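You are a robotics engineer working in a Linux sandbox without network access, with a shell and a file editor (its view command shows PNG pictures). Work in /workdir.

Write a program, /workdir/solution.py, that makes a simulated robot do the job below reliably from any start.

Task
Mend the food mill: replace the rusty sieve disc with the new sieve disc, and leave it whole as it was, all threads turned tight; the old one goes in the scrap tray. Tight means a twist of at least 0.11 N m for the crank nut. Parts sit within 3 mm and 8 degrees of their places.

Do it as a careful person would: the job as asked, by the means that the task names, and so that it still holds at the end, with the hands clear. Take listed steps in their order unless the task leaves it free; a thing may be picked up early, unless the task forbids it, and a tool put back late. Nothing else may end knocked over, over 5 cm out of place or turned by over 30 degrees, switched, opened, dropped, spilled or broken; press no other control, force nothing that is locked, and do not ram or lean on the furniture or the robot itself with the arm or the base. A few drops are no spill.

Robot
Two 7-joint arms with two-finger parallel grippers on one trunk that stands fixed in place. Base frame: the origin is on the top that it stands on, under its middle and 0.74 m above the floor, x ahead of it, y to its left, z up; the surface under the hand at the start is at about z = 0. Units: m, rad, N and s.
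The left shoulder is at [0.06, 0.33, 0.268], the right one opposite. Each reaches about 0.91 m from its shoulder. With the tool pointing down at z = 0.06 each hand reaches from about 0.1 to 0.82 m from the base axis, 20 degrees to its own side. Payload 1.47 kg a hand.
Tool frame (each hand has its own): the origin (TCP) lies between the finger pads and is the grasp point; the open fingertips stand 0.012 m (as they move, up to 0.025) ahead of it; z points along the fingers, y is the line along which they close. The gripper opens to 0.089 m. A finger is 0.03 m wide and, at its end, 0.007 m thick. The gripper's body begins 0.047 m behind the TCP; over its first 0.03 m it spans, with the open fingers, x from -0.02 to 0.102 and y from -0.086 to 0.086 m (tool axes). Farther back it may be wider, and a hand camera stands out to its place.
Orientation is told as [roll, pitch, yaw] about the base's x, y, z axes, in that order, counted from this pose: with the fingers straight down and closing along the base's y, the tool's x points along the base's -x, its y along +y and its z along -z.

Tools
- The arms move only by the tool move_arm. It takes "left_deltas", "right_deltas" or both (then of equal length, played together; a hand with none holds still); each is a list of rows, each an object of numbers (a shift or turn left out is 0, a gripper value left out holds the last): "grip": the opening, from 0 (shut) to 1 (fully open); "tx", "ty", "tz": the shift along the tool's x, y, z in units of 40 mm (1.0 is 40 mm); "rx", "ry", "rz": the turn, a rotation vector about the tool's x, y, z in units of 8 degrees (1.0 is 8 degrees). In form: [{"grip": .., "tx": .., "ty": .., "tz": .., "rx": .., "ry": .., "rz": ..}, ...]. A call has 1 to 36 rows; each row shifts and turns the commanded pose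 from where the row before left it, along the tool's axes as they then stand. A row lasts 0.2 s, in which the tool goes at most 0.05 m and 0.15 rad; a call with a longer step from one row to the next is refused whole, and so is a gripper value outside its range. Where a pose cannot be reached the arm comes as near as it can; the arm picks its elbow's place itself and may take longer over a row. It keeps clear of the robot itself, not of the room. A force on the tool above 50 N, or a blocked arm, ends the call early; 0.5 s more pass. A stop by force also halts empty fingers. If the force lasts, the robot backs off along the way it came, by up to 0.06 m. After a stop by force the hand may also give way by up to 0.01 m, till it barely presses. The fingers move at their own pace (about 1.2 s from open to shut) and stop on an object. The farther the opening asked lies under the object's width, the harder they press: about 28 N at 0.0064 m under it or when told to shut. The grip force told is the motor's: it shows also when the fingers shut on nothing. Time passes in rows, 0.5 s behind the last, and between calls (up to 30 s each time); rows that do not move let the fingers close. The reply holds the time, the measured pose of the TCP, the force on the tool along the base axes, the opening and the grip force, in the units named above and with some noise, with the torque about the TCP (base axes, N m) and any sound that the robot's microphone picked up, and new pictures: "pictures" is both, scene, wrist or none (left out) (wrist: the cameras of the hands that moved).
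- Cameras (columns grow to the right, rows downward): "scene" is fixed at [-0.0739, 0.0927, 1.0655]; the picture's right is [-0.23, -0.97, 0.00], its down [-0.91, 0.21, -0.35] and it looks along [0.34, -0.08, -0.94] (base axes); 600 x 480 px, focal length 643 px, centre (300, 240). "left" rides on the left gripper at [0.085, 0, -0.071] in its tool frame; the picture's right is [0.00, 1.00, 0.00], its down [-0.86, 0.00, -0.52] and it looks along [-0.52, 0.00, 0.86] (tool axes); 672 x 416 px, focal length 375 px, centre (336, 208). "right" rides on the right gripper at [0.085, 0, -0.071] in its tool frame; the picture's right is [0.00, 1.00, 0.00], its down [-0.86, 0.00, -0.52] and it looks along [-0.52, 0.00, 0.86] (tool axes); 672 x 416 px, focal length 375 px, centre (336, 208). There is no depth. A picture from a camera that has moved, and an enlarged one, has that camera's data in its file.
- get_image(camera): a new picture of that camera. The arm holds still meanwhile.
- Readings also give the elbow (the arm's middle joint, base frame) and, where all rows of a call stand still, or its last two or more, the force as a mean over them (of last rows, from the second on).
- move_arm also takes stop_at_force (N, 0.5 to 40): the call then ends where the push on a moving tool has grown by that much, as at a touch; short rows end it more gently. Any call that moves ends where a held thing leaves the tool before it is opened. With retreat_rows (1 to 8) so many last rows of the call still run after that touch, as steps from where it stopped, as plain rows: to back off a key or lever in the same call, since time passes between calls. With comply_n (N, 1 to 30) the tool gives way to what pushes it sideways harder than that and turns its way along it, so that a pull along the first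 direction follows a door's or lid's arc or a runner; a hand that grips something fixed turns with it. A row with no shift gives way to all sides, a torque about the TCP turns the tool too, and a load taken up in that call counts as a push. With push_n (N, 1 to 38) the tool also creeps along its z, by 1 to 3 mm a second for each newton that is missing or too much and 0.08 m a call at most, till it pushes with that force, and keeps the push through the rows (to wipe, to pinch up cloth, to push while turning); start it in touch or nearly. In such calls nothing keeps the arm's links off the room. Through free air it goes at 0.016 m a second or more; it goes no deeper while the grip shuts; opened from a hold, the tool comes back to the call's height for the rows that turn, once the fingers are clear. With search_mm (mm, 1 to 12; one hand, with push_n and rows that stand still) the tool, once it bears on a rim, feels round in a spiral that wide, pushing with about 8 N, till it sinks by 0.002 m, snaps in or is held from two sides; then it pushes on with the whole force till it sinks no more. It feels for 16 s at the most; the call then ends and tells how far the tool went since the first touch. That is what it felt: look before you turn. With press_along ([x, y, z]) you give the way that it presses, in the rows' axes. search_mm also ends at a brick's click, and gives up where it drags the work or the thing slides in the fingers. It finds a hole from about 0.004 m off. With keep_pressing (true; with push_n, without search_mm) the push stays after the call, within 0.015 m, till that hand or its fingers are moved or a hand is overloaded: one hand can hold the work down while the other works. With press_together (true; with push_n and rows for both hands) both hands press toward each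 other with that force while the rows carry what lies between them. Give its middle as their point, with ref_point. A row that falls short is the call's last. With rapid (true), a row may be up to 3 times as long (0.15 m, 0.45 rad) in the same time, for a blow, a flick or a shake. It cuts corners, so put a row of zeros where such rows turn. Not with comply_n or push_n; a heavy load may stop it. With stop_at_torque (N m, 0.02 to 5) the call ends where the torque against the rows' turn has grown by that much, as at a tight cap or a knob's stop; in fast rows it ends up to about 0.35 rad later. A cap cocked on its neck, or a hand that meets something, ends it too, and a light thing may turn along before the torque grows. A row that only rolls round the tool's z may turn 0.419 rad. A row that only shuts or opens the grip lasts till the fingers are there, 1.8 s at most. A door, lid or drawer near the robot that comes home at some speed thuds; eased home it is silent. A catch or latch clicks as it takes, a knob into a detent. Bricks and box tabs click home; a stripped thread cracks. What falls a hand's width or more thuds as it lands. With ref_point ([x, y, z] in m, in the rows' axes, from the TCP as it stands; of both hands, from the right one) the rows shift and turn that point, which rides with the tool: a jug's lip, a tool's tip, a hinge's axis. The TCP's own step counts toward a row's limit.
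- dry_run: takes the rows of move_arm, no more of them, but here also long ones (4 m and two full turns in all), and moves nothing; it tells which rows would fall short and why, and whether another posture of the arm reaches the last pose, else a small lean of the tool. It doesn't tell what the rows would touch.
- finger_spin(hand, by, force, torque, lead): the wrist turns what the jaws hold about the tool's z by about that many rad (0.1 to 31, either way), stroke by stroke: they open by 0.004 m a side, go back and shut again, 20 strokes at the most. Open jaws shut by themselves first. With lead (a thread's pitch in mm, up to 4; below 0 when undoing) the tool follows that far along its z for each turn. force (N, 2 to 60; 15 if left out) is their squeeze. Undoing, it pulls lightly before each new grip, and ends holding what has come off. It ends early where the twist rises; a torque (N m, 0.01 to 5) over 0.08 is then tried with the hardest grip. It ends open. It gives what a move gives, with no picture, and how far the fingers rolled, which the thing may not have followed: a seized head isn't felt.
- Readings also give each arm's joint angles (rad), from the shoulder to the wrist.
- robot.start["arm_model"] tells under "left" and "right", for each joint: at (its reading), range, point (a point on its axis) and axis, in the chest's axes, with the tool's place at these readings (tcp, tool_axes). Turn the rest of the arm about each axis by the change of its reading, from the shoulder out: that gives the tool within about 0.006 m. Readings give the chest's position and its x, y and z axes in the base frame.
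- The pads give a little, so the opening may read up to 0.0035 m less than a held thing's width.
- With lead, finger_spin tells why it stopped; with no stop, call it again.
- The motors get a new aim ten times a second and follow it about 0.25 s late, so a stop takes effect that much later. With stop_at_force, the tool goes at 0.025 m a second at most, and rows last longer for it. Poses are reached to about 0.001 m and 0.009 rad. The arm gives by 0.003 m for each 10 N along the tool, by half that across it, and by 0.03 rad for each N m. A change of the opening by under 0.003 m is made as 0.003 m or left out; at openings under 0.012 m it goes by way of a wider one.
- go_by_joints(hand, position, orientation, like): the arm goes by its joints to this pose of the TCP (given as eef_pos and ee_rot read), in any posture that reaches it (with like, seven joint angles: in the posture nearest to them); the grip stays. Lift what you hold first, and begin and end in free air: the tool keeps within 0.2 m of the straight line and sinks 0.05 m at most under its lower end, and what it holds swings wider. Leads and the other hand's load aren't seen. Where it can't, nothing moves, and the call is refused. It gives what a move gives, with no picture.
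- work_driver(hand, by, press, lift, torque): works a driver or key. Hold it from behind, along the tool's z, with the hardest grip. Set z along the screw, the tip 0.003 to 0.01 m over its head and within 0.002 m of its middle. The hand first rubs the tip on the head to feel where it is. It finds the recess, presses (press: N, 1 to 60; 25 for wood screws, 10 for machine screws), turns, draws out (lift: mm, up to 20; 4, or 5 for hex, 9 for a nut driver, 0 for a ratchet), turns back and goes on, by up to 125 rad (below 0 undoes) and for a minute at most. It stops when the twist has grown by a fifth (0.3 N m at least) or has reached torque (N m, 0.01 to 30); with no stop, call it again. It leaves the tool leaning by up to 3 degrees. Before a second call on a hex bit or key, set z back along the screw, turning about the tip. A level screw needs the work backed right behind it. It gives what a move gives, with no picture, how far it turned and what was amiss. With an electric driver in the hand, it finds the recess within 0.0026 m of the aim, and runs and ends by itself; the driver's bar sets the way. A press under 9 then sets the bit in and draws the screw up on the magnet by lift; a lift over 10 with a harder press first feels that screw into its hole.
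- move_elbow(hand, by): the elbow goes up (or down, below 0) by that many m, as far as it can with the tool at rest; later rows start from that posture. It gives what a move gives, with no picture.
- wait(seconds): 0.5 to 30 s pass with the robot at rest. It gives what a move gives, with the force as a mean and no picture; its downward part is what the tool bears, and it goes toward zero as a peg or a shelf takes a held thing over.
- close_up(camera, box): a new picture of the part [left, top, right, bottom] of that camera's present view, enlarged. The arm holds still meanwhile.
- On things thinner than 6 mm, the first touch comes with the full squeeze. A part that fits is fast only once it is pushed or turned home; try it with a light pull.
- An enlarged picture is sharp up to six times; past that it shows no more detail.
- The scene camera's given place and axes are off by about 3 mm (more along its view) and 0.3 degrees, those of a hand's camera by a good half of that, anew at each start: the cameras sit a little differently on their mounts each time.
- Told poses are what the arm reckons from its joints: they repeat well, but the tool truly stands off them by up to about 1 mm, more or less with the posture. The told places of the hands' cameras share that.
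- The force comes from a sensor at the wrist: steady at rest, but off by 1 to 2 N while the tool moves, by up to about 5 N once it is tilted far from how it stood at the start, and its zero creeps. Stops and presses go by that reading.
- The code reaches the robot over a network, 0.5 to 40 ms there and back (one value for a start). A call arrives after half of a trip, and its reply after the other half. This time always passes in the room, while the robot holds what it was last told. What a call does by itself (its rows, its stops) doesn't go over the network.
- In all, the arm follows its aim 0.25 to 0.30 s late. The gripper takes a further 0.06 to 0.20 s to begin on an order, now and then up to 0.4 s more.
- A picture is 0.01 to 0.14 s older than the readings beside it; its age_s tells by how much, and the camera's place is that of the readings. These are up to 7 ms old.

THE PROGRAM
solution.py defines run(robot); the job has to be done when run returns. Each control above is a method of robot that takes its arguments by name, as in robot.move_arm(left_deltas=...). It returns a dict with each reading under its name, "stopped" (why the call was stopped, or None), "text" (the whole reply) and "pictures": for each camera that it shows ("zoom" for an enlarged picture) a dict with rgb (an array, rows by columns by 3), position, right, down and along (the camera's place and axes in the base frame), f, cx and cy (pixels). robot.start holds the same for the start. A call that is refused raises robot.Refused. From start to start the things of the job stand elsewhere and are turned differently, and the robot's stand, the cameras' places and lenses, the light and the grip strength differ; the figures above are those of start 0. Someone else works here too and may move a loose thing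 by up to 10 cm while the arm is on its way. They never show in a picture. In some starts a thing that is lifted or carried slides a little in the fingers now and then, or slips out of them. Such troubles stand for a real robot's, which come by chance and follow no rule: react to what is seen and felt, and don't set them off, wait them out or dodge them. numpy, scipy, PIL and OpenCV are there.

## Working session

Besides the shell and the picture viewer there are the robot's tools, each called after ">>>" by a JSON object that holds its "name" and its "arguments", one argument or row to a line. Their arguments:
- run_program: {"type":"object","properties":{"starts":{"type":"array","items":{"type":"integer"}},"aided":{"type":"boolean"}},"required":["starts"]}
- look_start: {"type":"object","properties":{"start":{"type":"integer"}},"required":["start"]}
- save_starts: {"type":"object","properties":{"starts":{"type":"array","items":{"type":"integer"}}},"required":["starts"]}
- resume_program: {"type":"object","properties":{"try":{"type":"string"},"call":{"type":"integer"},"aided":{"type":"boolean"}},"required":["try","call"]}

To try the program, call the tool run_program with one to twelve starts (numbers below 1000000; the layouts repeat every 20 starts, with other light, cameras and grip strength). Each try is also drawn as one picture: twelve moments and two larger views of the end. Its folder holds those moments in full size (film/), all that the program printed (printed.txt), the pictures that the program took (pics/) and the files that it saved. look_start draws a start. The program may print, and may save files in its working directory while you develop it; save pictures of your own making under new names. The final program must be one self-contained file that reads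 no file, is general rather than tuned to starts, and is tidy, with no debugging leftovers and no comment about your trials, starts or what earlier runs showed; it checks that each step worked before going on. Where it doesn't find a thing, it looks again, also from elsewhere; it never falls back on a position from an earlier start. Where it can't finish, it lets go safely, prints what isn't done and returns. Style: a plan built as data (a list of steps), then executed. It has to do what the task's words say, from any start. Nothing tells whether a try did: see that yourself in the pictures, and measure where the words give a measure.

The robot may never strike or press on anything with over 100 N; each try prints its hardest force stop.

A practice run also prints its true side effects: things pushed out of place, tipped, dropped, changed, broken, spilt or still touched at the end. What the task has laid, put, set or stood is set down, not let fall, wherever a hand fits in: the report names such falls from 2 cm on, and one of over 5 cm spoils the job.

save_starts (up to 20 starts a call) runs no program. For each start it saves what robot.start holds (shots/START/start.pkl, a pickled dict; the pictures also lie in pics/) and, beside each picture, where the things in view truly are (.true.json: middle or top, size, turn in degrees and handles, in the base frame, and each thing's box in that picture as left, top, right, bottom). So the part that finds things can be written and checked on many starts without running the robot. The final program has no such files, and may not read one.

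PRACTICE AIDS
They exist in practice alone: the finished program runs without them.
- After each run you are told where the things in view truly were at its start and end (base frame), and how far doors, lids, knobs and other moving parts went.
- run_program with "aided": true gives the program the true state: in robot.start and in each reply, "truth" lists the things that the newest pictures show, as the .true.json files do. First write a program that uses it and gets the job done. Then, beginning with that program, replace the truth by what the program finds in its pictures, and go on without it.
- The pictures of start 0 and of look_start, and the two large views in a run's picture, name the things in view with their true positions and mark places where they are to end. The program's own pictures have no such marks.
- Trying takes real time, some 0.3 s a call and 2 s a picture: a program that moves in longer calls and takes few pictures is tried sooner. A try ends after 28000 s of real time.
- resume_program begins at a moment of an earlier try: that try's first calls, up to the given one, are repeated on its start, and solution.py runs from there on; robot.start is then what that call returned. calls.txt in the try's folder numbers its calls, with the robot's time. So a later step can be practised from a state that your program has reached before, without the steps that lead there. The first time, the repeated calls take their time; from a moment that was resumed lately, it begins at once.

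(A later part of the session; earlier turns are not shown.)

```bash
cd /workdir && cat src/f_hand.py src/g_table.py
```

```text
# ---------------------------------------------------------------- the arms

TO_TOOL = np.array([-1.0, 1.0, -1.0])       # from a hand's axes to its tool's
STILL = {'tx': 0.0}
FULL_OPENING = 0.0888
WRIST_LIMIT = 2.75
BODY_Z, WRIST_Z = 0.047, 0.247              # where the gripper's body begins, and the wrist's middle, over the TCP
CLEAR_Z = 0.145                             # above the mill and all that lies on the table
TALL, HAND_RADIUS = 0.27, 0.135             # how high an unknown thing may be, and how far the gripper's body stands out
LOOK_DOWN = 0.45                            # the pitch at which the camera looks about straight down


class Slipped(Trouble):
    """A part has left the fingers."""

    def __init__(self, part, pose):
        super().__init__(f'the {part.name} slipped out of the fingers')
        self.part, self.pose = part, pose


class OutOfReach(Trouble):
    """The arm fell short of a pose."""


class Link:
    """The robot, with its newest readings."""

    def __init__(self, robot):
        self.robot, self.readings = robot, dict(robot.start)

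    def call(self, control, **arguments):
        try:
            reply = getattr(self.robot, control)(**arguments)
        except self.robot.Refused as refusal:
            raise Trouble(f'{control} was refused: {refusal}') from refusal
        self.readings.update(reply)
        log_call(self, control, arguments, reply)  #D
        return reply


def row_between(a, b):
    shift = TO_TOOL * (a.R.T @ (b.p - a.p)) / 0.04
    turn = TO_TOOL * Rotation.from_matrix(a.R.T @ b.R).as_rotvec() / np.radians(8)
    return dict(zip(('tx', 'ty', 'tz', 'rx', 'ry', 'rz'), map(float, np.r_[shift, turn])))


def roll_rows(angle, rate, lead=0.0):
    """Rows that turn about the fingers' axis, anticlockwise from above, and rise by lead for each turn."""
    count = int(np.ceil(abs(angle) / rate))
    return [{'rz': float(-angle / count / np.radians(8)), 'tz': float(-lead * angle / count / (2 * np.pi) / 0.04)} for _ in range(count)]


def lift_row(by):
    return {'tz': -by / 0.04}


def grip_row(opening):
    return {'grip': float(min(1.0, opening / FULL_OPENING))}


@cache
def hull(opening):
    """Points that fill the fingers and cover the gripper's body and the wrist, in the hand's frame."""
    wrist = [ring(radius, z, 24) for radius, z in ((0.05, 0.13), (0.076, 0.2), (0.11, 0.215), (0.126, 0.25))]
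    boxes = finger_boxes(opening) + [((-0.102, -0.086, z), (0.02, 0.086, z)) for z in (BODY_Z, 0.08)]
    return np.vstack([lattice(*box, 0.007) for box in boxes] + wrist)


@cache
def swept_hull(opening):
    return np.vstack([hull(opening) + by * UP for by in (0, 0.03, 0.06)])


def fits_round(points, hold):
    """Whether the fingers can come down round these points (hand's frame) and shut for this hold."""
    x, y, z = points[:, 0], np.abs(points[:, 1]), points[:, 2]
    in_the_way = (x > -0.102) & (x < 0.02) & (y < 0.086) & (z > BODY_Z - 0.003)
    for low, high in finger_boxes(hold.opening)[:4]:
        in_the_way |= (np.abs(x) < high[0]) & (y > hold.width / 2 + 0.002) & (y < high[1]) & (z > low[2])
    return not in_the_way.any()


class Hand:
    """One arm. Its roll is the hand's yaw counted from the line out of its base; the wrist allows 0 to 2 pi."""

    def __init__(self, link, name, table):
        self.link, self.name, self.table = link, name, table
        self.side = 1 if name == 'left' else -1
        self.base = np.array([0.06, 0.33 * self.side, 0.0])
        self.mount, self.palette = None, None       # of its camera
        self.part, self.hold = None, None           # what it holds, with that part's pose in its frame
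        self.idle_force = 0.0                       # the upward force that it read before it last gripped
        self.gripped_width = 0.0                    # and the opening after that
        self.tried = []                             # poses that are not worth a second try

    def reading(self, name):
        return self.link.readings[f'{self.name}_{name}']

    @property
    def pose(self):
        return Pose(np.array(self.reading('eef_pos')), Rotation.from_euler('xyz', self.reading('ee_rot')).as_matrix())

    @property
    def opening(self):
        return self.reading('opening')

    @property
    def wrist(self):
        return self.reading('joint angles')[6]

    @property
    def twist(self):
        return self.reading('wrist_torque')[2]

    def bearing(self, point):
        return float(np.arctan2(point[1] - self.base[1], point[0] - self.base[0]))

    def yaw_for(self, point, roll):
        return self.bearing(point) + self.side * roll

    def yaw_with_wrist(self, point, wrist):
        """The hand's yaw over the point with its wrist at that angle, in the arm's present posture."""
        return self.pose.yaw + self.bearing(point) - self.bearing(self.pose.p) + self.side * (wrist - self.wrist)

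    def roll_for(self, point, yaw):
        return (self.side * (yaw - self.bearing(point))) % (2 * np.pi)

    @property
    def easy_roll(self):
        return float(np.clip(self.wrist + np.pi, 0.9, 5.4))

    def over(self, point, z, roll, pitch=0.0):
        return Pose.at(at_height(point, z), self.yaw_for(point, roll), pitch)

    def room_to_turn(self, direction):
        """How far the wrist can still turn anticlockwise (direction 1) or clockwise (-1)."""
        return WRIST_LIMIT - self.side * direction * self.wrist

    def strain(self, pose):
        """How awkward the pose is for the arm; from 1 on it is hardly in reach."""
        roll = self.roll_for(pose.p, pose.yaw)
        span = np.linalg.norm(pose.backed(WRIST_Z).p - self.base - 0.268 * UP)
        return 0.02 * abs(roll - self.easy_roll) + max(0.0, abs(roll - np.pi) - 2.45) + 10 * max(0.0, 0.22 - span, span - 0.66)

    def discomfort(self, places):
        """How far places on the table lie outside the ring that is easy to reach, behind the trunk or by the other arm."""
        offsets = (places - self.base) * (1, 1, 0)
        reach = np.linalg.norm(offsets, axis=-1)
        past_trunk = np.linalg.norm(self.base + offsets * np.clip(-(offsets @ self.base) / (reach ** 2 + 1e-9), 0, 1)[..., None], axis=-1)
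        from_other = np.linalg.norm(offsets + self.base * (0, 2, 0), axis=-1)
        return sum(np.maximum(0, excess) for excess in (0.28 - reach, reach - 0.58, 0.2 - past_trunk, 0.18 - places[..., 0], 0.36 - from_other))

    def play(self, rows, **options):
        """Plays the rows; tells whether a stop that the options ask for ended them."""
        for first in range(0, len(rows), 36):
            stopped = self.link.call('move_arm', **{f'{self.name}_deltas': rows[first:first + 36]}, **options)['stopped']
            if self.part and ('left the tool' in (stopped or '') or self.opening < min(0.008, self.gripped_width - 0.005)):
                part, self.part = self.part, None
                raise Slipped(part, self.pose @ self.hold)
            if stopped and options and 'asked' in stopped:
                return True
            if stopped:
                raise Trouble(stopped)
        return False

    def path(self, a, b, step, most=np.inf):
        """Poses from a to b, the wrist's way round and wide of the arm's own base."""
        sweep, turn = wrap(self.bearing(b.p) - self.bearing(a.p)), wrap(b.yaw - a.yaw)
        if min(a.p[2], b.p[2]) > CLEAR_Z + 0.02:
            turn = min(turn + np.array([-2, 0, 2]) * np.pi,
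                       key=lambda t: max(abs(self.wrist + self.side * (t - sweep)), 2.9) + 0.01 * abs(t))

        def place(share):
            point = a.p + share * (b.p - a.p)
            least = min(0.27, (1 - share) * apart(a.p, self.base) + share * apart(b.p, self.base))
            return point + heading(self.bearing(point)) * max(0.0, least - apart(point, self.base))

        length = 20 * np.linalg.norm(np.diff([place(share) for share in np.linspace(0, 1, 21)], axis=0), axis=1).max()
        count = int(np.clip(np.ceil(max(length / step, (abs(turn) + np.linalg.norm(b.lean - a.lean)) / 0.14)), 1, most))
        return [Pose(place(share), turned((a.yaw + share * turn) * UP) @ turned(a.lean + share * (b.lean - a.lean)))
                for share in np.arange(1, count + 1) / count]

    def rows_through(self, poses):
        return [row_between(a, b) for a, b in zip([self.pose] + poses, poses)]

    def is_at(self, target):
        return np.linalg.norm(self.pose.p - target.p) < 0.008 and self.pose.angle_to(target) < 0.08

    def go(self, target, step=0.035, opening=None):
        """Goes to the pose and comes to rest there."""
        rows = self.rows_through(self.path(self.pose, target, step))
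        if opening is not None:
            rows[0].update(grip_row(opening))
        self.play(rows + [STILL] * 3)
        if not self.is_at(target):
            self.tried.append(target)
            raise OutOfReach(f'the {self.name} hand fell short of {target.p.round(3)}')

    def settle(self, target, tolerance):
        for _ in range(5):
            if apart(self.pose.p, target.p) < tolerance and self.pose.angle_to(target) < 0.012:
                return
            self.go(target)

    def feel(self, target, force, slowly=0.01, crawl=0.002):
        """Goes to the pose, at a crawl over the last stretch; tells whether it met a push before."""
        here = self.pose
        way = np.linalg.norm(target.p - here.p)
        near = Pose(target.p + (here.p - target.p) * slowly / way, target.R) if way > slowly else here
        poses = ([] if near is here else self.path(here, near, 0.005)) + self.path(near, target, crawl)
        return self.play(self.rows_through(poses), stop_at_force=force)

    def slide(self, target, force, slowly=0.01):
        """Feels on through a passing drag; tells whether it got there."""
        for _ in range(4):
            before = self.pose.p
            if not self.feel(target, force, slowly):
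                return True
            if np.linalg.norm(self.pose.p - before) < 0.002:
                break
        return False

    def lowest(self, R):
        """How far under the TCP the lowest point of the hand or of its part lies, in this attitude."""
        points = np.vstack([hull(0.04)] + ([self.hold.apply(self.part.shape.cloud)] if self.part else []))
        return float(-(points @ R[2]).min())

    def clear(self, pose):
        """The pose, raised if need be until the hand and its part pass over everything."""
        return Pose(at_height(pose.p, max(pose.p[2], CLEAR_Z + self.lowest(pose.R))), pose.R)

    def rise(self, by_feel=False):
        """Up to the clear height. A hand that leans first draws back along its fingers, and ends upright."""
        if self.pose.tilt > 0.2 and self.pose.p[2] < 0.11:
            self.slide(self.pose.backed(0.06), 7, slowly=0.001)
        up = self.clear(self.pose)
        with suppress(OutOfReach):
            if up.p[2] > self.pose.p[2] + 0.006:
                if not by_feel:
                    self.go(up, step=0.02)
                elif not self.slide(up, 7, slowly=0.001):
                    raise Trouble(f'the {self.name} hand is caught')
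        if up.tilt > 0.5:
            upright = self.clear(Pose.at(up.p, up.yaw))
            with suppress(OutOfReach):
                self.go(upright)
            self.arrive(upright)

    def route(self, target):
        """Poses at the clear height from here to over the target, with the hand upright on the way."""
        if apart(self.pose.p, target.p) < 0.02 and self.pose.angle_to(target) < 0.3:
            return []
        first, last = self.clear(self.pose), self.clear(target)
        ending = ([self.clear(Pose.at(last.p, last.yaw))] if last.tilt > 0.5 else []) + [last]
        return [first] + self.detour(first, ending[0]) + ending

    def detour(self, a, b):
        """Poses between a and b that draw the hand up and in from what may be tall; none if the straight way is free."""
        room = self.table.headroom()
        if min(a.p[2], b.p[2]) > TALL + 0.05 or room(np.linspace(a.p, b.p, 20)).min() > HAND_RADIUS:
            return []
        rays = np.array([heading(angle) for angle in np.linspace(self.bearing(a.p), self.bearing(b.p), 20)])
        reach = max(np.arange(0.7, 0.27, -0.02), key=lambda reach: min(HAND_RADIUS, room(self.base + reach * rays).min()))
        high = [Pose(at_height(pose.p, max(pose.p[2], TALL - BODY_Z + 0.01)), pose.R) for pose in (a, b)]
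        drawn = [Pose(pose.p - max(0.0, apart(pose.p, self.base) - reach) * ray, pose.R) for pose, ray in zip(high, rays[[0, -1]])]
        stops = [a, high[0], *drawn, high[1], b]
        return [pose for before, pose in zip(stops, stops[1:-1]) if np.linalg.norm(pose.p - before.p) > 0.01 or pose.angle_to(before) > 0.1]

    def reaches(self, *targets):
        """Whether a dry run gets to the first pose and on through the others, be it with some straying on the way."""
        if any(apart(pose.p, targets[0].p) < 0.03 and pose.angle_to(targets[0]) < 0.25 for pose in self.tried):
            return False
        stops = [self.pose] + self.route(targets[0]) + list(targets)
        legs = [self.path(a, b, 0.08, most=6) for a, b in zip(stops, stops[1:])]
        reply = self.link.call('dry_run', **{f'{self.name}_deltas': self.rows_through(list(chain(*legs)))})
        short = re.search(r'fall short: row (?:\d+, )*(\d+)', reply['text'])
        return not short or int(short[1]) < sum(map(len, legs[:-len(targets)]))

    def travel(self, target, opening=None):
        """Goes to the pose over whatever is in the way."""
        if self.route(target):
            self.rise()
        stops = self.route(target)[1:]
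        for stop in stops:
            if stop.p[2] < TALL and self.table.headroom()(stop.p) < 0.1 and self.feel(stop, 8, slowly=0.001):
                self.tried.append(target)
                raise Trouble(f'the {self.name} hand met something on its way')
            with suppress(OutOfReach):
                self.go(stop, opening=opening)
        if stops:
            self.arrive(stops[-1])
            self.raise_elbow()
        if stops and stops[-1].p[2] == target.p[2]:
            return
        if not stops and opening is not None:
            self.play([grip_row(opening)])
        if target.p[2] < min(self.pose.p[2] - 0.01, self.clear(target).p[2]) and self.feel(target, 6, slowly=0.001):
            self.tried.append(target)
            raise Trouble(f'the {self.name} hand met something on its way down')
        self.go(target, step=0.02)

    def arrive(self, target):
        """Where the arm has fallen short of a pose in free air, goes there by way of its natural posture high over the table."""
        if self.is_at(target):
            return
        with suppress(OutOfReach):
            self.go(self.clear(self.pose.raised(-0.1)).raised(0.1))
        high = Pose(at_height(target.p, max(target.p[2], self.pose.p[2])), target.R)
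        like = [-self.side * self.bearing(target.p), -0.5, 0.0, 2.4, 0.0, 1.3, self.roll_for(target.p, target.yaw) - np.pi]
        try:
            self.link.call('go_by_joints', hand=self.name, position=high.p.tolist(), like=[float(angle) for angle in like],
                           orientation=Rotation.from_matrix(high.R).as_euler('xyz').tolist())
        except Trouble as trouble:
            raise OutOfReach(str(trouble)) from trouble
        self.go(target)

    def raise_elbow(self):
        """An elbow that has sunk aside uses up the wrist's range."""
        if self.pose.tilt < 0.2 and abs(wrap(self.wrist + np.pi - self.roll_for(self.pose.p, self.pose.yaw))) > 0.55:
            self.link.call('move_elbow', hand=self.name, by=0.3)

    def rest(self):
        place = self.base + 0.32 * heading(self.side) + 0.36 * UP
        if np.linalg.norm(self.pose.p - place) > 0.03:
            self.travel(self.over(place, place[2], self.easy_roll))

    def shut_on(self, part, width):
        self.idle_force = self.reading('force')[2]
        self.play([grip_row(0.0)])
        self.gripped_width = self.opening
        if abs(self.opening - width) > 0.0032:
            raise Trouble(f'the fingers shut to {self.opening} m, not on the {part.name}')

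    def let_go(self):
        self.part = None
        self.play([grip_row(max(self.opening + 0.016, 0.038 if self.opening > 0.01 else 0.0))])

    def regrip(self, height, direction):
        """Opens a little, winds the wrist back for a stroke in that direction and shuts again at that height."""
        self.play([grip_row(self.gripped_width + 0.01), lift_row(height - self.pose.p[2])]
                  + roll_rows(-direction * self.room_to_turn(-direction), 0.41) + [STILL, grip_row(0.0)])
        if abs(self.opening - self.gripped_width) > 0.004:
            raise Trouble(f'the {self.name} hand lost its grip')

    def tug(self):
        """Pulls a millimetre at a time and reads the force at rest; tells whether what it holds is fast."""
        for count in range(1, 7):
            self.play([lift_row(0.001)] + [STILL] * 3)
            note('tug', self.pose.p[2], self.reading('force'), self.idle_force)  #D
            if self.reading('force')[2] < self.idle_force - 2.5:
                self.play([lift_row(-0.001 * count)])
                return True
        return False


# ---------------------------------------------------------------- free room on the table

class Table:
    """A map of the places where the bare table, or a thing that is known, has been seen."""
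    CELL = 0.01

    def __init__(self):
        self.grid = np.stack(np.meshgrid(np.arange(-0.1, 0.9, self.CELL), np.arange(-0.9, 0.9, self.CELL), [0]), -1)[:, :, 0]
        self.known = np.zeros(self.grid.shape[:2], bool)

    def distance(self, point):
        return np.linalg.norm(self.grid[..., :2] - point[:2], axis=-1)

    def take_in(self, view):
        self.known |= view.shows_table(self.grid) & (self.distance(view.camera.p) < 1.5 * view.camera.p[2])

    def explain(self, circles):
        for centre, radius in circles:
            self.known |= self.distance(centre) < radius + 0.025

    def without_gaps(self, width=0.03):
        size = round(width / self.CELL)
        return cv2.morphologyEx(self.known.astype(np.uint8), cv2.MORPH_CLOSE, np.ones((size, size), np.uint8))

    def lookup(self, image):
        return lambda points: sample(image, *np.moveaxis((points - self.grid[0, 0])[..., :2] / self.CELL, -1, 0))

    def ground(self):
        """A function that tells of points whether a part could lie there."""
        return self.lookup(self.without_gaps(0.13) * np.all([self.distance(foot) > 0.085 for foot in ROBOT_FEET], axis=0))

    def headroom(self):
        """A function that gives, for points, the distance to the nearest large unknown place but the robot's own stand."""
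        known = self.without_gaps(0.07) | (self.grid[..., 0] < 0.16)
        return self.lookup(cv2.distanceTransform(known, cv2.DIST_L2, 5) * self.CELL)

    def room(self, circles):
        """A function that gives, for points, the distance to the nearest circle or unknown place."""
        room = cv2.distanceTransform(self.without_gaps(), cv2.DIST_L2, 5) * self.CELL
        for centre, radius in circles:
            room = np.minimum(room, self.distance(centre) - radius).astype(np.float32)
        return self.lookup(room)


class Relief:
    """The tops and bottoms of the known things, with ever wider margins. What is unknown may be tall."""
    CELL = 0.002
    MARGINS, COSTS = (0.0, 0.004, 0.012, 0.03), np.array([0.4, 0.05, 0.02, 0.005])

    def __init__(self, table, points):
        self.corner = table.grid[0, 0]
        unknown = cv2.resize(table.without_gaps(), None, fx=table.CELL / self.CELL, fy=table.CELL / self.CELL) == 0
        columns, rows = np.clip(np.round(self.cells(points)).astype(int).T, 0, np.array(unknown.shape)[::-1, None] - 1)
        self.tops, self.bottoms = [], []
        for way, layers in ((1, self.tops), (-1, self.bottoms)):
            ends = np.full(unknown.shape, -1, np.float32)
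            np.maximum.at(ends, (rows, columns), way * points[:, 2])
            ends = cv2.morphologyEx(ends, cv2.MORPH_CLOSE, np.ones((3, 3), np.uint8))
            for margin in self.MARGINS:
                size = 2 * round(margin / self.CELL) + 1
                layer = np.where(unknown & (margin > 0), np.float32(TALL), ends)
                layers.append(way * (cv2.dilate(layer, cv2.getStructuringElement(cv2.MORPH_ELLIPSE, (size, size))) + np.float32(margin)))
        self.tops, self.bottoms = np.dstack(self.tops), np.dstack(self.bottoms) - np.float32(0.007)

    def cells(self, points):
        return (points - self.corner)[:, :2] / self.CELL

    def crowding(self, points):
        """The cost of a body that fills these points; infinite if it would run into something."""
        if points[:, 2].min() < -0.0005:
            return np.inf
        tops, bottoms = (sample(layers, *self.cells(points).T, nearest=True) for layers in (self.tops, self.bottoms))
        counts = np.count_nonzero((bottoms < points[:, 2:]) & (points[:, 2:] < tops), axis=0)
        return float(self.COSTS @ np.sqrt(counts)) if counts[0] <= 8 else np.inf
```

```bash
cd /workdir && cat src/h_scene.py
```

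```text
# ---------------------------------------------------------------- knowing what is where

VIEWPOINTS = [((0.38, 0.30), 0.5), ((0.33, 0.22), 1.4), ((0.38, 0.5), 2.6)]     # place, mirrored for the right hand, and roll
MORE_VIEWPOINTS = [((0.36, 0.02), 0.9), ((0.26, 0.1), 4.4)]
SEARCH_PLACES = [(0.3, 0.0), (0.32, -0.35), (0.32, 0.35), (0.6, -0.3), (0.6, 0.3), (0.25, -0.62), (0.25, 0.62)]


def stands(pose):
    """Whether a thing stands upright on the table or on the tray's floor."""
    return pose.tilt < 0.12 and pose.p[2] < TRAY_FLOOR + 0.003


class Scene:
    """What is known of the things, and the ways of looking that keep it up to date."""

    def __init__(self, robot):
        link, self.table = Link(robot), Table()
        self.left, self.right = Hand(link, 'left', self.table), Hand(link, 'right', self.table)
        self.working = None     # the hand in use; the other one rests
        self.mill = None        # its pose, with the origin on the table
        self.seats = {part: Pose(part.seat_z * UP) for part in (OLD_DISC, *STACK)}
        self.fitted = {}        # the parts on the post; their poses, like the seats, in the mill's frame
        self.lying = {}         # the poses of the loose things
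        self.lost = {}          # the last known poses of the things that have to be looked for
        self.shunned = []       # places where something unknown lies

    def pose_of(self, thing):
        return self.mill @ self.fitted[thing] if thing in self.fitted else self.lying[thing]

    def middle_of(self, thing):
        return self.pose_of(thing).apply(thing.shape.middle)

    def neighbours(self, part, gap):
        """The other loose things that come within gap of the part's middle, nearest first."""
        gaps = {other: apart(self.middle_of(other), self.middle_of(part)) - other.radius for other in self.lying if other is not part}
        return sorted((other for other in gaps if gaps[other] < gap), key=gaps.get)

    def forget(self, thing):
        self.fitted.pop(thing, None)
        self.lying.pop(thing, None)

    def lose(self, thing, pose):
        self.forget(thing)
        self.lost[thing] = pose

    def put(self, thing, pose):
        """Notes where a thing is: on the post, standing, or however it has come to lie."""
        self.forget(thing)
        self.lost.pop(thing, None)
        if apart(pose.p, self.mill.p) < 0.004 and pose.tilt < 0.45 and pose.p[2] > 0.02:
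            self.fitted[thing] = self.mill.inverse() @ pose
        elif stands(pose):
            self.lying[thing] = Pose.at(at_height(pose.p, TRAY_FLOOR * self.over_tray(pose.p)), pose.yaw)
        else:
            self.lying[thing] = pose

    def over_tray(self, point, margin=0.0):
        return TRAY in self.lying and bool(np.abs(self.lying[TRAY].inverse().apply(point)[:2]).max() < 0.078 - margin)

    def over_mill(self, point):
        return apart(point, self.mill.p) < RIM_RADIUS + 0.01

    def in_the_way(self, hand, but=None):
        """The shapes, with their poses, that may hide something from this hand's camera."""
        shapes = [(part.shape, self.pose_of(part)) for part in self.fitted if part is not but]
        return shapes + [(RIM, self.mill)] + ([(hand.part.shape, hand.pose @ hand.hold)] if hand.part else [])

    def footprints(self, tall_only=False):
        circles = [(self.mill.p, RIM_RADIUS if tall_only else 0.11)]
        circles += [(self.mill.apply([-x, 0, 0]), 0.015) for x in (0.11, 0.14, 0.17, 0.195)]
        circles += [(place, 0.02) for place in self.shunned if not tall_only]
        return circles + [(self.middle_of(thing), thing.radius) for thing in self.lying if thing is PADDLE or not tall_only]

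    def relief(self, but=None):
        """What may be in the way; of a part on the post, only the loose things."""
        self.table.explain(self.footprints())
        things = self.lying if but in self.fitted else (*self.fitted, *self.lying)
        clouds = [self.pose_of(thing).apply(thing.shape.cloud) for thing in things if thing is not but]
        return Relief(self.table, np.vstack(clouds + [self.mill.apply(MILL_CLOUD)] * (but not in self.fitted)))

    # -------- looking

    def look(self, hand):
        picture = hand.link.call('get_image', camera=hand.name)['pictures'][hand.name]
        view = View(picture, hand.pose, hand.opening, hand.mount or Pose(), hand.palette)
        hand.palette = view.palette
        if not hand.part:
            self.table.take_in(view)
        log_view(self, hand, view)  #D
        return view

    def view_from(self, hand, pose):
        """A view from that pose, or from as near to it as the arm gets."""
        with suppress(OutOfReach):
            hand.travel(pose, opening=None if hand.part else FULL_OPENING)
        return self.look(hand)

    def overviews(self, hand, viewpoints):
        return (self.view_from(hand, hand.over((x, y * hand.side), 0.42, roll, LOOK_DOWN)) for (x, y), roll in viewpoints)

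    def views_round(self, hand, place, z):
        """Three views of the place, from different sides."""
        point = hand.base + np.clip(apart(place, hand.base), 0.26, 0.58) * heading(hand.bearing(place))
        rolls = (1.3, 3.1, 4.9) if hand.easy_roll < np.pi else (4.9, 3.1, 1.3)
        return (self.view_from(hand, hand.over(point, z, roll, 0.15 if z < 0.3 else 0.35)) for roll in rolls)

    def survey(self):
        views, middle = [], np.array([0.32, 0.0, 0.0])
        for viewpoints in (VIEWPOINTS, MORE_VIEWPOINTS):
            for hand in (self.left, self.right):
                self.use(hand, calibrated=False)
                views += self.overviews(hand, viewpoints)
            centre = find_rim(views, middle, 0.4)
            yaw = None if centre is None else find_handle(views, centre)
            found = {thing: max((find_standing(view, thing, middle, 0.6) for view in views), key=lambda fit: fit[0])[1] for thing in (TRAY, NEW_DISC)}
            if yaw is not None and all(found.values()):
                self.mill, self.lying = Pose.at(centre, yaw), found
                self.table.explain(self.footprints())
                return
        raise Trouble('the mill, the tray and the new disc are not all to be seen')

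    def use(self, hand, calibrated=True):
        """Gets the other hand out of the way."""
        (self.left if hand is self.right else self.right).rest()
        self.working = hand
        if calibrated and hand.mount is None:
            self.calibrate(hand)

    def calibrate(self, hand):
        """Looks at the mill's rim from all sides, to learn how the camera sits on the hand."""
        views = []
        for roll, z in ((0.8, 0.24), (2.35, 0.175), (3.9, 0.22), (5.45, 0.175)):
            hand.travel(hand.over(self.mill.p, z, roll), opening=0.05)
            views.append(self.look(hand))
            if self.track_mill(hand, views[-1]) > 0.015:
                raise Trouble('the mill has moved')
        mount, centre = calibrate(views, self.mill.p)
        note('mount', hand.name, mount.p * 1e3, np.degrees(mount.lean), [round(quality([view], RIM, Pose(centre)), 2) for view in views])  #D
        yaw = find_handle(views, centre)
        if yaw is None or min(quality([view], RIM, Pose(centre)) for view in views) < 0.6:
            raise Trouble('the views of the mill do not agree')
        hand.mount, self.mill = mount, Pose.at(centre, yaw)
        return views

    def study_mill(self):
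        """Notes how the crank and the paddle stand, to put them back the same way."""
        hand = self.right
        self.use(hand, calibrated=False)
        views = self.calibrate(hand)
        self.fitted = {part: self.seats[part] for part in (OLD_DISC, NUT)}
        guesses = [self.mill @ Pose.at(CRANK.seat_z * UP, yaw) for yaw in yaws_of(CRANK, 0.08)]
        score, crank = locate(views, CRANK.shape, guesses, (0.002, 0.002, 0), FLAT, self.in_the_way(hand))
        note('crank', score, crank.p, np.degrees(crank.yaw))  #D
        if score < 0.36:
            raise Trouble('the crank is not to be seen on the mill')
        self.fitted[CRANK] = self.seats[CRANK] = Pose.at(CRANK.seat_z * UP, crank.yaw - self.mill.yaw)
        seats = [Pose.at(PADDLE.seat_z * UP, self.seats[CRANK].yaw + k * np.pi / 2) for k in range(4)]
        note('paddle', [round(quality(views, PADDLE.shape, self.mill @ seat, self.in_the_way(hand)), 2) for seat in seats])  #D
        self.seats[PADDLE] = max(seats, key=lambda seat: quality(views, PADDLE.shape, self.mill @ seat, self.in_the_way(hand)))
        self.fitted[PADDLE] = self.seats[PADDLE]

    def track_mill(self, hand, view):
        """Brings the mill's pose up to date, with more views if need be; tells by how much its place changed."""
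        before = self.mill.p
        centre = find_rim([view], before, 0.014, self.in_the_way(hand), depth=0.0 if hand.mount else 0.007)
        if centre is not None:
            yaw = find_handle([view], centre, self.in_the_way(hand))
            self.mill = Pose.at(centre, self.mill.yaw if yaw is None else yaw)
            compare('food mill bowl', self.mill)  #D
            return apart(centre, before)
        for view in chain(self.views_round(hand, before, 0.32), self.overviews(hand, VIEWPOINTS + MORE_VIEWPOINTS)):
            centre = find_rim([view], before, 0.25, self.in_the_way(hand)[-1:])
            yaw = None if centre is None else find_handle([view], centre, self.in_the_way(hand)[-1:])
            if yaw is not None:
                self.mill = Pose.at(centre, yaw)
                return np.inf
        raise Trouble('the mill is not to be seen')

    def track(self, hand, view, thing):
        """Brings the pose of a standing or fitted thing up to date; tells by how much it changed."""
        if thing in self.fitted:
            return self.track_mill(hand, view)
        before = self.lying[thing]
        _, pose = find_standing(view, thing, before.p, 0.16, self.in_the_way(hand), before)
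        if pose is None:
            self.lose(thing, before)
            self.seek(thing)
            return np.inf
        compare(thing.name, pose)  #D
        self.lying[thing] = pose if thing.period else Pose(pose.p, before.R)
        return apart(pose.p, before.p) + (0.03 * abs(wrap(pose.yaw - before.yaw, thing.period)) if thing.period else 0)

    def seek(self, thing):
        """Looks for a lost thing: closely where it was last, and then all over the table, until it is sure."""
        last, best = self.lost[thing], (0, None)
        for place, z in [(last.p, 0.24), (last.p, 0.42)] + [(at_height(place, 0.0), 0.42) for place in SEARCH_PLACES]:
            spare, pose = self.look_for(thing, place, z, last)
            for _ in range(3):
                if pose is not None and thing is not TRAY and (z > 0.3 or apart(pose.p, place) > 0.05):
                    place, z = pose.p, 0.24
                    spare, pose = self.look_for(thing, place, z, pose)
            best = max(best, (spare, pose), key=lambda fit: fit[0])
            if spare > 0.1:
                break
        if best[1] is None:
            raise Trouble(f'the {thing.name} is not to be seen')
        compare(thing.name, best[1])  #D
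        self.put(thing, best[1])

    def look_for(self, thing, place, z, guess):
        hand = min((self.left, self.right), key=lambda hand: hand.discomfort(place) + 0.05 * (hand is not self.working) - bool(hand.part))
        self.use(hand)
        outward = (place - self.mill.p) * (1, 1, 0)
        under_rim = 0.03 < np.linalg.norm(outward) < 0.16 and place[2] < 0.06 and not in_bowl(place - self.mill.p, 0.0)
        views = list(self.views_round(hand, self.mill.p + 0.17 * outward / np.linalg.norm(outward) if under_rim else place, z))
        if apart(place, self.mill.p) < 0.1:
            self.track_mill(hand, views[-1])
        return self.make_out(hand, views, thing, place, z, guess)

    def make_out(self, hand, views, thing, place, z, guess):
        for part in (CRANK, PADDLE):        # a knock may have turned them
            if part in self.fitted and apart(place, self.mill.p) < 0.3:
                pose = find_near(views, part, self.pose_of(part), self.in_the_way(hand, but=part), loose=part is CRANK)
                self.fitted[part] = self.mill.inverse() @ pose if pose else self.fitted[part]
        others = self.in_the_way(hand) + [(other.shape, pose) for other, pose in self.lying.items()]
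        if thing is TRAY:
            return max((find_standing(view, thing, place, z, others) for view in views), key=lambda fit: fit[0])
        views = [view.kept_to(self.table.ground(), self.mill) for view in views]
        return find_fallen(views, thing, place, z, self.mill, others, self.table.headroom(), [guess, self.mill @ self.seats[thing]])

    def see_in_place(self, hand, view, part, loose=False):
        """Checks that the part is close to where it should be, and notes where exactly."""
        pose = find_near([view], part, self.pose_of(part), self.in_the_way(hand, but=part), loose)
        if pose is None:
            if part in self.fitted:
                self.lose(part, self.pose_of(part))
            raise Trouble(f'the {part.name} is not where it was expected')
        compare(part.name, pose)  #D
        if part in self.fitted:
            self.fitted[part] = self.mill.inverse() @ pose
        else:
            self.lying[part] = pose
        if part is CRANK and part in self.fitted:       # the paddle turns with it
            self.fitted[PADDLE] = Pose.at(PADDLE.seat_z * UP, self.fitted[CRANK].yaw + self.seats[PADDLE].yaw - self.seats[CRANK].yaw)
        return pose

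    def see_hold(self, hand, view):
        """Notes how the part sits in the fingers; tells whether it could be seen."""
        hold = find_held(view, hand.part, hand.hold)
        hand.hold = hold or hand.hold
        compare(hand.part.name, hold and hand.pose @ hold)  #D
        return hold is not None
```

```bash
cd /workdir && cat src/i_handling.py
```

```text
# ---------------------------------------------------------------- taking parts and putting them down

PALM_Z = 0.072          # the TCP's height where the palm touches the post
HOLD_DOWN, EASE_OFF = lift_row(-0.0012), lift_row(0.0012)   # a push on the nut keeps the mill from turning along


class Handling(Scene):
    """Takes parts from wherever they are, and sets them down."""

    def __init__(self, robot):
        super().__init__(robot)
        self.free_turn = 0.0    # how far the nut can surely be turned before it bears

    # -------- choosing

    @staticmethod
    def first_in_reach(hand, options, limit):
        """Of the options (cost, poses to go through, choice), the cheapest choice that the arm can carry out."""
        failed = []
        for cost, poses, choice in sorted(options, key=lambda option: option[0]):
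            if cost > limit or len(failed) > 24:
                break
            if all(poses[0].angle_to(pose) > 0.16 or apart(poses[0].p, pose.p) > 0.07 for pose in failed):
                if hand.reaches(*poses):
                    note('chosen', hand.name, cost, len(options), len(failed), poses[-1].p, np.degrees(poses[-1].lean), hand.roll_for(poses[-1].p, poses[-1].yaw))  #D
                    return choice
                failed.append(poses[0])
        note('none', hand.name, len(options), len(failed), min([option[0] for option in options], default=0))  #D
        return None

    def poised(self, grasp):
        """The pose from which the hand comes at a part, along its fingers."""
        return grasp.backed(max(0.055, (0.175 if self.over_mill(grasp.p) else 0.095) - grasp.p[2]))

    def ways_to_take(self, hand, part, holds):
        pose, seat, relief = self.pose_of(part), self.mill @ self.seats[part], self.relief(but=part)
        all_clear = part in self.fitted and not self.neighbours(part, 0.05)
        for hold in holds:
            grasp = hold.grasp(pose)
            if grasp.tilt > 1.15 or part in self.fitted and hold.pose.tilt > 0.01:
                continue
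            cost = hold.cost + hand.strain(grasp) + 10 * max(0.0, -hold.pose.apply(part.shape.middle)[0]) * (part is CRANK)
            if part.period and part.is_held_true(hold.pose):
                cost += max(0.0, abs(hand.roll_for(seat.p, seat.yaw - hold.pose.yaw) - np.pi) - 2.2)
            for extra, variant in ((0.0, hold), (0.6, replace(hold, spread=0.009))):
                if not all_clear:
                    extra += relief.crowding(grasp.apply(swept_hull(variant.opening)))
                if extra < np.inf and (part in self.fitted or fits_round(hold.pose.apply(part.shape.cloud), variant)):
                    yield cost + extra, (self.poised(grasp), grasp), variant
                    break

    def choose_hold(self, part, may_uncover):
        """The hand to take the part with, and its hold: if possible one that the part can be fitted with."""
        hands = (self.left, self.right) if part is OLD_DISC else (self.right, self.left)
        for askew in (False, True):
            for hand in hands:
                if apart(self.pose_of(part).p, hand.base) < 0.8:
                    self.use(hand)
                    options = list(self.ways_to_take(hand, part, part.all_holds if askew else part.true_holds))
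                    hold = self.first_in_reach(hand, options, 9 if askew else 1.5)
                    if hold:
                        return hand, hold
        if may_uncover and part in self.lying and self.uncover(part):
            return self.choose_hold(part, may_uncover)
        self.left.tried, self.right.tried = [], []
        if part in self.lying:
            self.lose(part, self.lying[part])
        raise Trouble(f'there is no way to take the {part.name}')

    def uncover(self, part):
        """Lays aside what keeps the fingers from a fallen part, which may come along with it; tells whether there was such a thing."""
        covers = [other for other in self.neighbours(part, part.radius + 0.03) if other is not TRAY]
        if in_bowl(self.middle_of(part) - self.mill.p, 0.0):
            covers += sorted(self.fitted, key=lambda other: -other.seat_z)
        if covers:
            hand = self.fetch(covers[0], may_uncover=False)
            self.lose(part, self.lying[part])
            self.park(hand)
            self.seek(part)
        return bool(covers)

    def spot_for(self, hand):
        """A free place for the held part: near the mill, in easy reach, and away from all that is tall or unknown."""
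        spots = self.table.grid.reshape(-1, 3)
        way = self.mill.p + np.linspace(0.2, 1.0, 6)[:, None, None] * (spots - self.mill.p)
        room, headroom = self.table.room(self.footprints())(spots), self.table.headroom()(way)
        hand_room = self.table.room(self.footprints(tall_only=True) + [(foot, 0.1) for foot in ROBOT_FEET])(spots)
        lacks = [(12, hand.part.radius + 0.05 - room), (5, 0.13 - hand_room), (0.7 if hand.hold.tilt < 0.5 else 4, 0.2 - hand_room),
                 (2, HAND_RADIUS + 0.1 - headroom[-1]), (3, HAND_RADIUS + 0.01 - headroom.min(axis=0))]
        cost = np.linalg.norm(spots - self.mill.p, axis=1) + 5 * hand.discomfort(spots) + sum(weight * np.maximum(0, lack) for weight, lack in lacks)
        log_map(self, spots[cost.argmin()], cost.min())  #D
        return spots[cost.argmin()]

    def placing(self, hand, spot):
        """The hand's pose that sets its part on the spot, as nearly upright as the hand can lean."""
        hold, shape, relief = hand.hold, hand.part.shape, self.relief()
        righting = np.cross(hold.R[:, 2], UP)
        righting *= hold.tilt / max(np.linalg.norm(righting), 1e-9)
        cloud, body, options = hold.apply(shape.cloud), hull(round(hand.opening + 0.016, 3)), []
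        for angle in np.arange(hold.tilt, -1e-6, -0.08):
            lean = turned(righting * angle / max(hold.tilt, 1e-9))
            under_part, under_hand = -(cloud @ lean[2]).min(), -(body @ lean[2]).min()
            fall = max(0.0, under_hand - under_part)
            if fall > 0.01 or angle > 1.15:
                continue
            for roll in np.arange(0.6, 5.75, 0.15):
                R = turned(hand.yaw_for(spot, roll) * UP) @ lean
                pose = Pose(at_height(spot - R @ hold.apply(shape.middle), spot[2] + under_part + fall), R)
                cost = 2 * (hold.tilt - angle) + 20 * fall + hand.strain(pose) + relief.crowding(pose.apply(body))
                options.append((cost, (pose.raised(0.09), pose), pose))
        pose = self.first_in_reach(hand, options, 9)
        if pose is None:
            raise Trouble(f'there is no way to set the {hand.part.name} down at {spot.round(2)}')
        return pose

    # -------- taking a part

    def fetch(self, part, may_uncover=True):
        """Gets the part into a hand, from the mill or from where it lies; gives that hand."""
        for _ in range(5):
            hand, hold = self.choose_hold(part, may_uncover)
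            grip = self.grip_by_sight if part in self.fitted or stands(self.lying[part]) else self.grip_by_feel
            pose = grip(hand, part, hold)
            if pose is not None:
                break
        else:
            raise Trouble(f'the {part.name} does not stay in its place')
        if part is NUT and part in self.fitted:
            self.unscrew(hand)
            pose = hand.pose @ hold.pose
        hand.part, hand.hold = part, hand.pose.inverse() @ pose
        hand.hold.p[1] = hold.pose.p[1]
        self.forget(part)
        hand.rise(by_feel=pose.p[2] > 0.002)
        return hand

    def grip_by_sight(self, hand, part, hold):
        """Comes down round the part, centres the fingers on it and shuts them; gives its pose, or None if it has moved."""
        hand.travel(self.poised(hold.grasp(self.pose_of(part))), opening=hold.opening)
        view = self.look(hand)
        if self.track(hand, view, part) > 0.012:
            return None
        if part is CRANK and part in self.fitted:
            self.see_in_place(hand, view, part, loose=True)
        grasp = hold.grasp(self.pose_of(part))
        hand.settle(self.poised(grasp), 0.001)
        on_palm = part in self.fitted and grasp.p[2] < PALM_Z
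        if hand.feel(grasp, 3, slowly=0.014 if on_palm else 0.004) and not (on_palm and hand.pose.p[2] < PALM_Z + 0.002):
            hand.tried.append(self.poised(grasp))
            raise Trouble(f'the hand met something on its way down to the {part.name}')
        hand.play([STILL])
        pose = self.see_in_place(hand, self.look(hand), part, loose=part is CRANK and part in self.fitted)
        off = (hand.pose.inverse() @ hold.grasp(pose)).p * (1, 1, 0)
        if np.linalg.norm(off) > 0.0012:
            hand.go(Pose(hand.pose.apply(off), hand.pose.R))
        hand.shut_on(part, hold.width)
        return pose

    def grip_by_feel(self, hand, part, hold):
        """Takes a part that lies askew. A touch may shift it, so it counts as lost until it is held."""
        pose = self.lying[part]
        grasp = hold.grasp(pose)
        self.lose(part, pose)
        hand.tried.append(self.poised(grasp))
        hand.travel(self.poised(grasp), opening=hold.opening)
        hand.settle(self.poised(grasp), 0.001)
        if not hand.slide(grasp, 3, slowly=0.006):
            note('touched', np.linalg.norm(hand.pose.p - grasp.p), hand.reading('force'))  #D
            if np.linalg.norm(hand.pose.p - grasp.p) > 0.005:
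                raise Trouble(f'the hand met something on its way to the {part.name}')
            hand.play([lift_row(0.002)])
        if hold.slant:      # it comes into line only as it is lifted
            hand.play([grip_row(0.0)] + hand.rows_through(hand.path(hand.pose, hand.pose.backed(0.02).raised(0.07), 0.006)))
        hand.shut_on(part, hold.width)
        del self.lost[part]
        return hand.pose @ hold.pose if hold.slant else pose

    def nut_turned(self, angle):
        self.fitted[NUT] = Pose(max(NUT.seat_z, self.fitted[NUT].p[2] + PITCH * angle / (2 * np.pi)) * UP)
        self.free_turn = max(0.0, self.free_turn + angle)

    def regrip_nut(self, hand, direction):
        hand.regrip(self.fitted[NUT].p[2] - NUT.true_holds[0].pose.p[2], direction)

    def unscrew(self, hand):
        """Turns the gripped nut stroke by stroke, until a light pull shows it to be off its thread."""
        self.nut_turned(0.0)
        if self.fitted[NUT].p[2] > POST_TOP - 0.005 and not hand.tug():
            return
        if hand.room_to_turn(1) < 2.5:
            self.regrip_nut(hand, 1)
        hand.play([HOLD_DOWN] + roll_rows(1.4, 0.06, PITCH) + [EASE_OFF])
        note('loosened', hand.pose.p, hand.reading('force'), hand.twist)  #D
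        for _ in range(16):
            angle = hand.room_to_turn(1)
            hand.play(roll_rows(angle, 0.41, PITCH) + [STILL])
            note('undo', self.free_turn, hand.pose.p, hand.reading('force'), hand.opening, hand.wrist)  #D
            if not hand.tug():
                return
            hand.play(roll_rows(-0.4, 0.41, PITCH))     # so that it is not let go on the very end of its thread
            self.nut_turned(angle - 0.4)
            self.regrip_nut(hand, 1)
        raise Trouble('the nut does not come off')

    # -------- putting a part down

    def set_down(self, hand, spot, hold_seen):
        """Lowers the held part by feel until it bears, lets go and looks how it has come to rest."""
        part, target = hand.part, self.placing(hand, spot)
        if hand.pose.angle_to(target) > 0.5 or apart(hand.pose.p, target.p) > 0.07:
            hand.travel(target.raised(0.09))
        hand.go(Pose(at_height(target.p, hand.pose.p[2]), target.R))
        bears = hand.feel(target.raised(-0.014), 3, slowly=0.024, crawl=0.0025)
        note('contact', bears, hand.pose.p[2] - target.p[2], np.degrees((hand.pose @ hand.hold).tilt))  #D
        if hold_seen and (not bears or hand.pose.p[2] > target.p[2] + 0.016):
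            raise Trouble(f'the {part.name} did not come to stand')
        pose = Pose(at_height(hand.pose.p, target.p[2]), hand.pose.R) @ hand.hold
        hand.let_go()
        self.lose(part, pose)
        hand.go(hand.pose.backed(0.07), step=0.02)
        if hold_seen and pose.tilt < 0.12 and target.tilt < 0.35:
            self.put(part, Pose.at(at_height(pose.p, 0.0), pose.yaw))
            self.track(hand, self.look(hand), part)
        else:
            self.seek(part)

    def park(self, hand):
        """Sets the held part down on a free place."""
        part, spot = hand.part, self.spot_for(hand)
        self.shunned.append(spot)       # until it has proved good
        hand.travel(self.placing(hand, spot).raised(0.09))
        view = self.look(hand)
        hold_seen = self.see_hold(hand, view) and not self.lost       # a lost part may hang on the held one
        ground = spot + np.vstack([ring(share * (part.radius + 0.015), 0.0, 24) for share in (0.3, 0.55, 0.8, 1.0)])
        held = hand.pose @ hand.hold
        ground = ground[view.open_to(ground, [(part.shape, Pose(held.p + shift, held.R)) for shift in ring(0.005, 0.0, 6)])]
        note('ground', len(ground), view.shows_table(ground).sum())  #D
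        if hold_seen and np.count_nonzero(~view.shows_table(ground)) > 12:
            raise Trouble('something lies on the chosen place')
        self.set_down(hand, spot, hold_seen)
        self.shunned.pop()

    def is_scrapped(self, part):
        return part is OLD_DISC and part in self.lying and self.over_tray(self.lying[part].p, 0.054) and self.middle_of(part)[2] < 0.025

    def lay_aside(self, part):
        """Gets the part to stand upright on the open table; one that has fallen over may take several rounds."""
        for _ in range(6):
            if self.is_scrapped(part) or part in self.lying and stands(self.lying[part]) and not self.neighbours(part, 0.0):
                return
            self.park(self.fetch(part))
        raise Trouble(f'the {part.name} does not come to stand upright')
```

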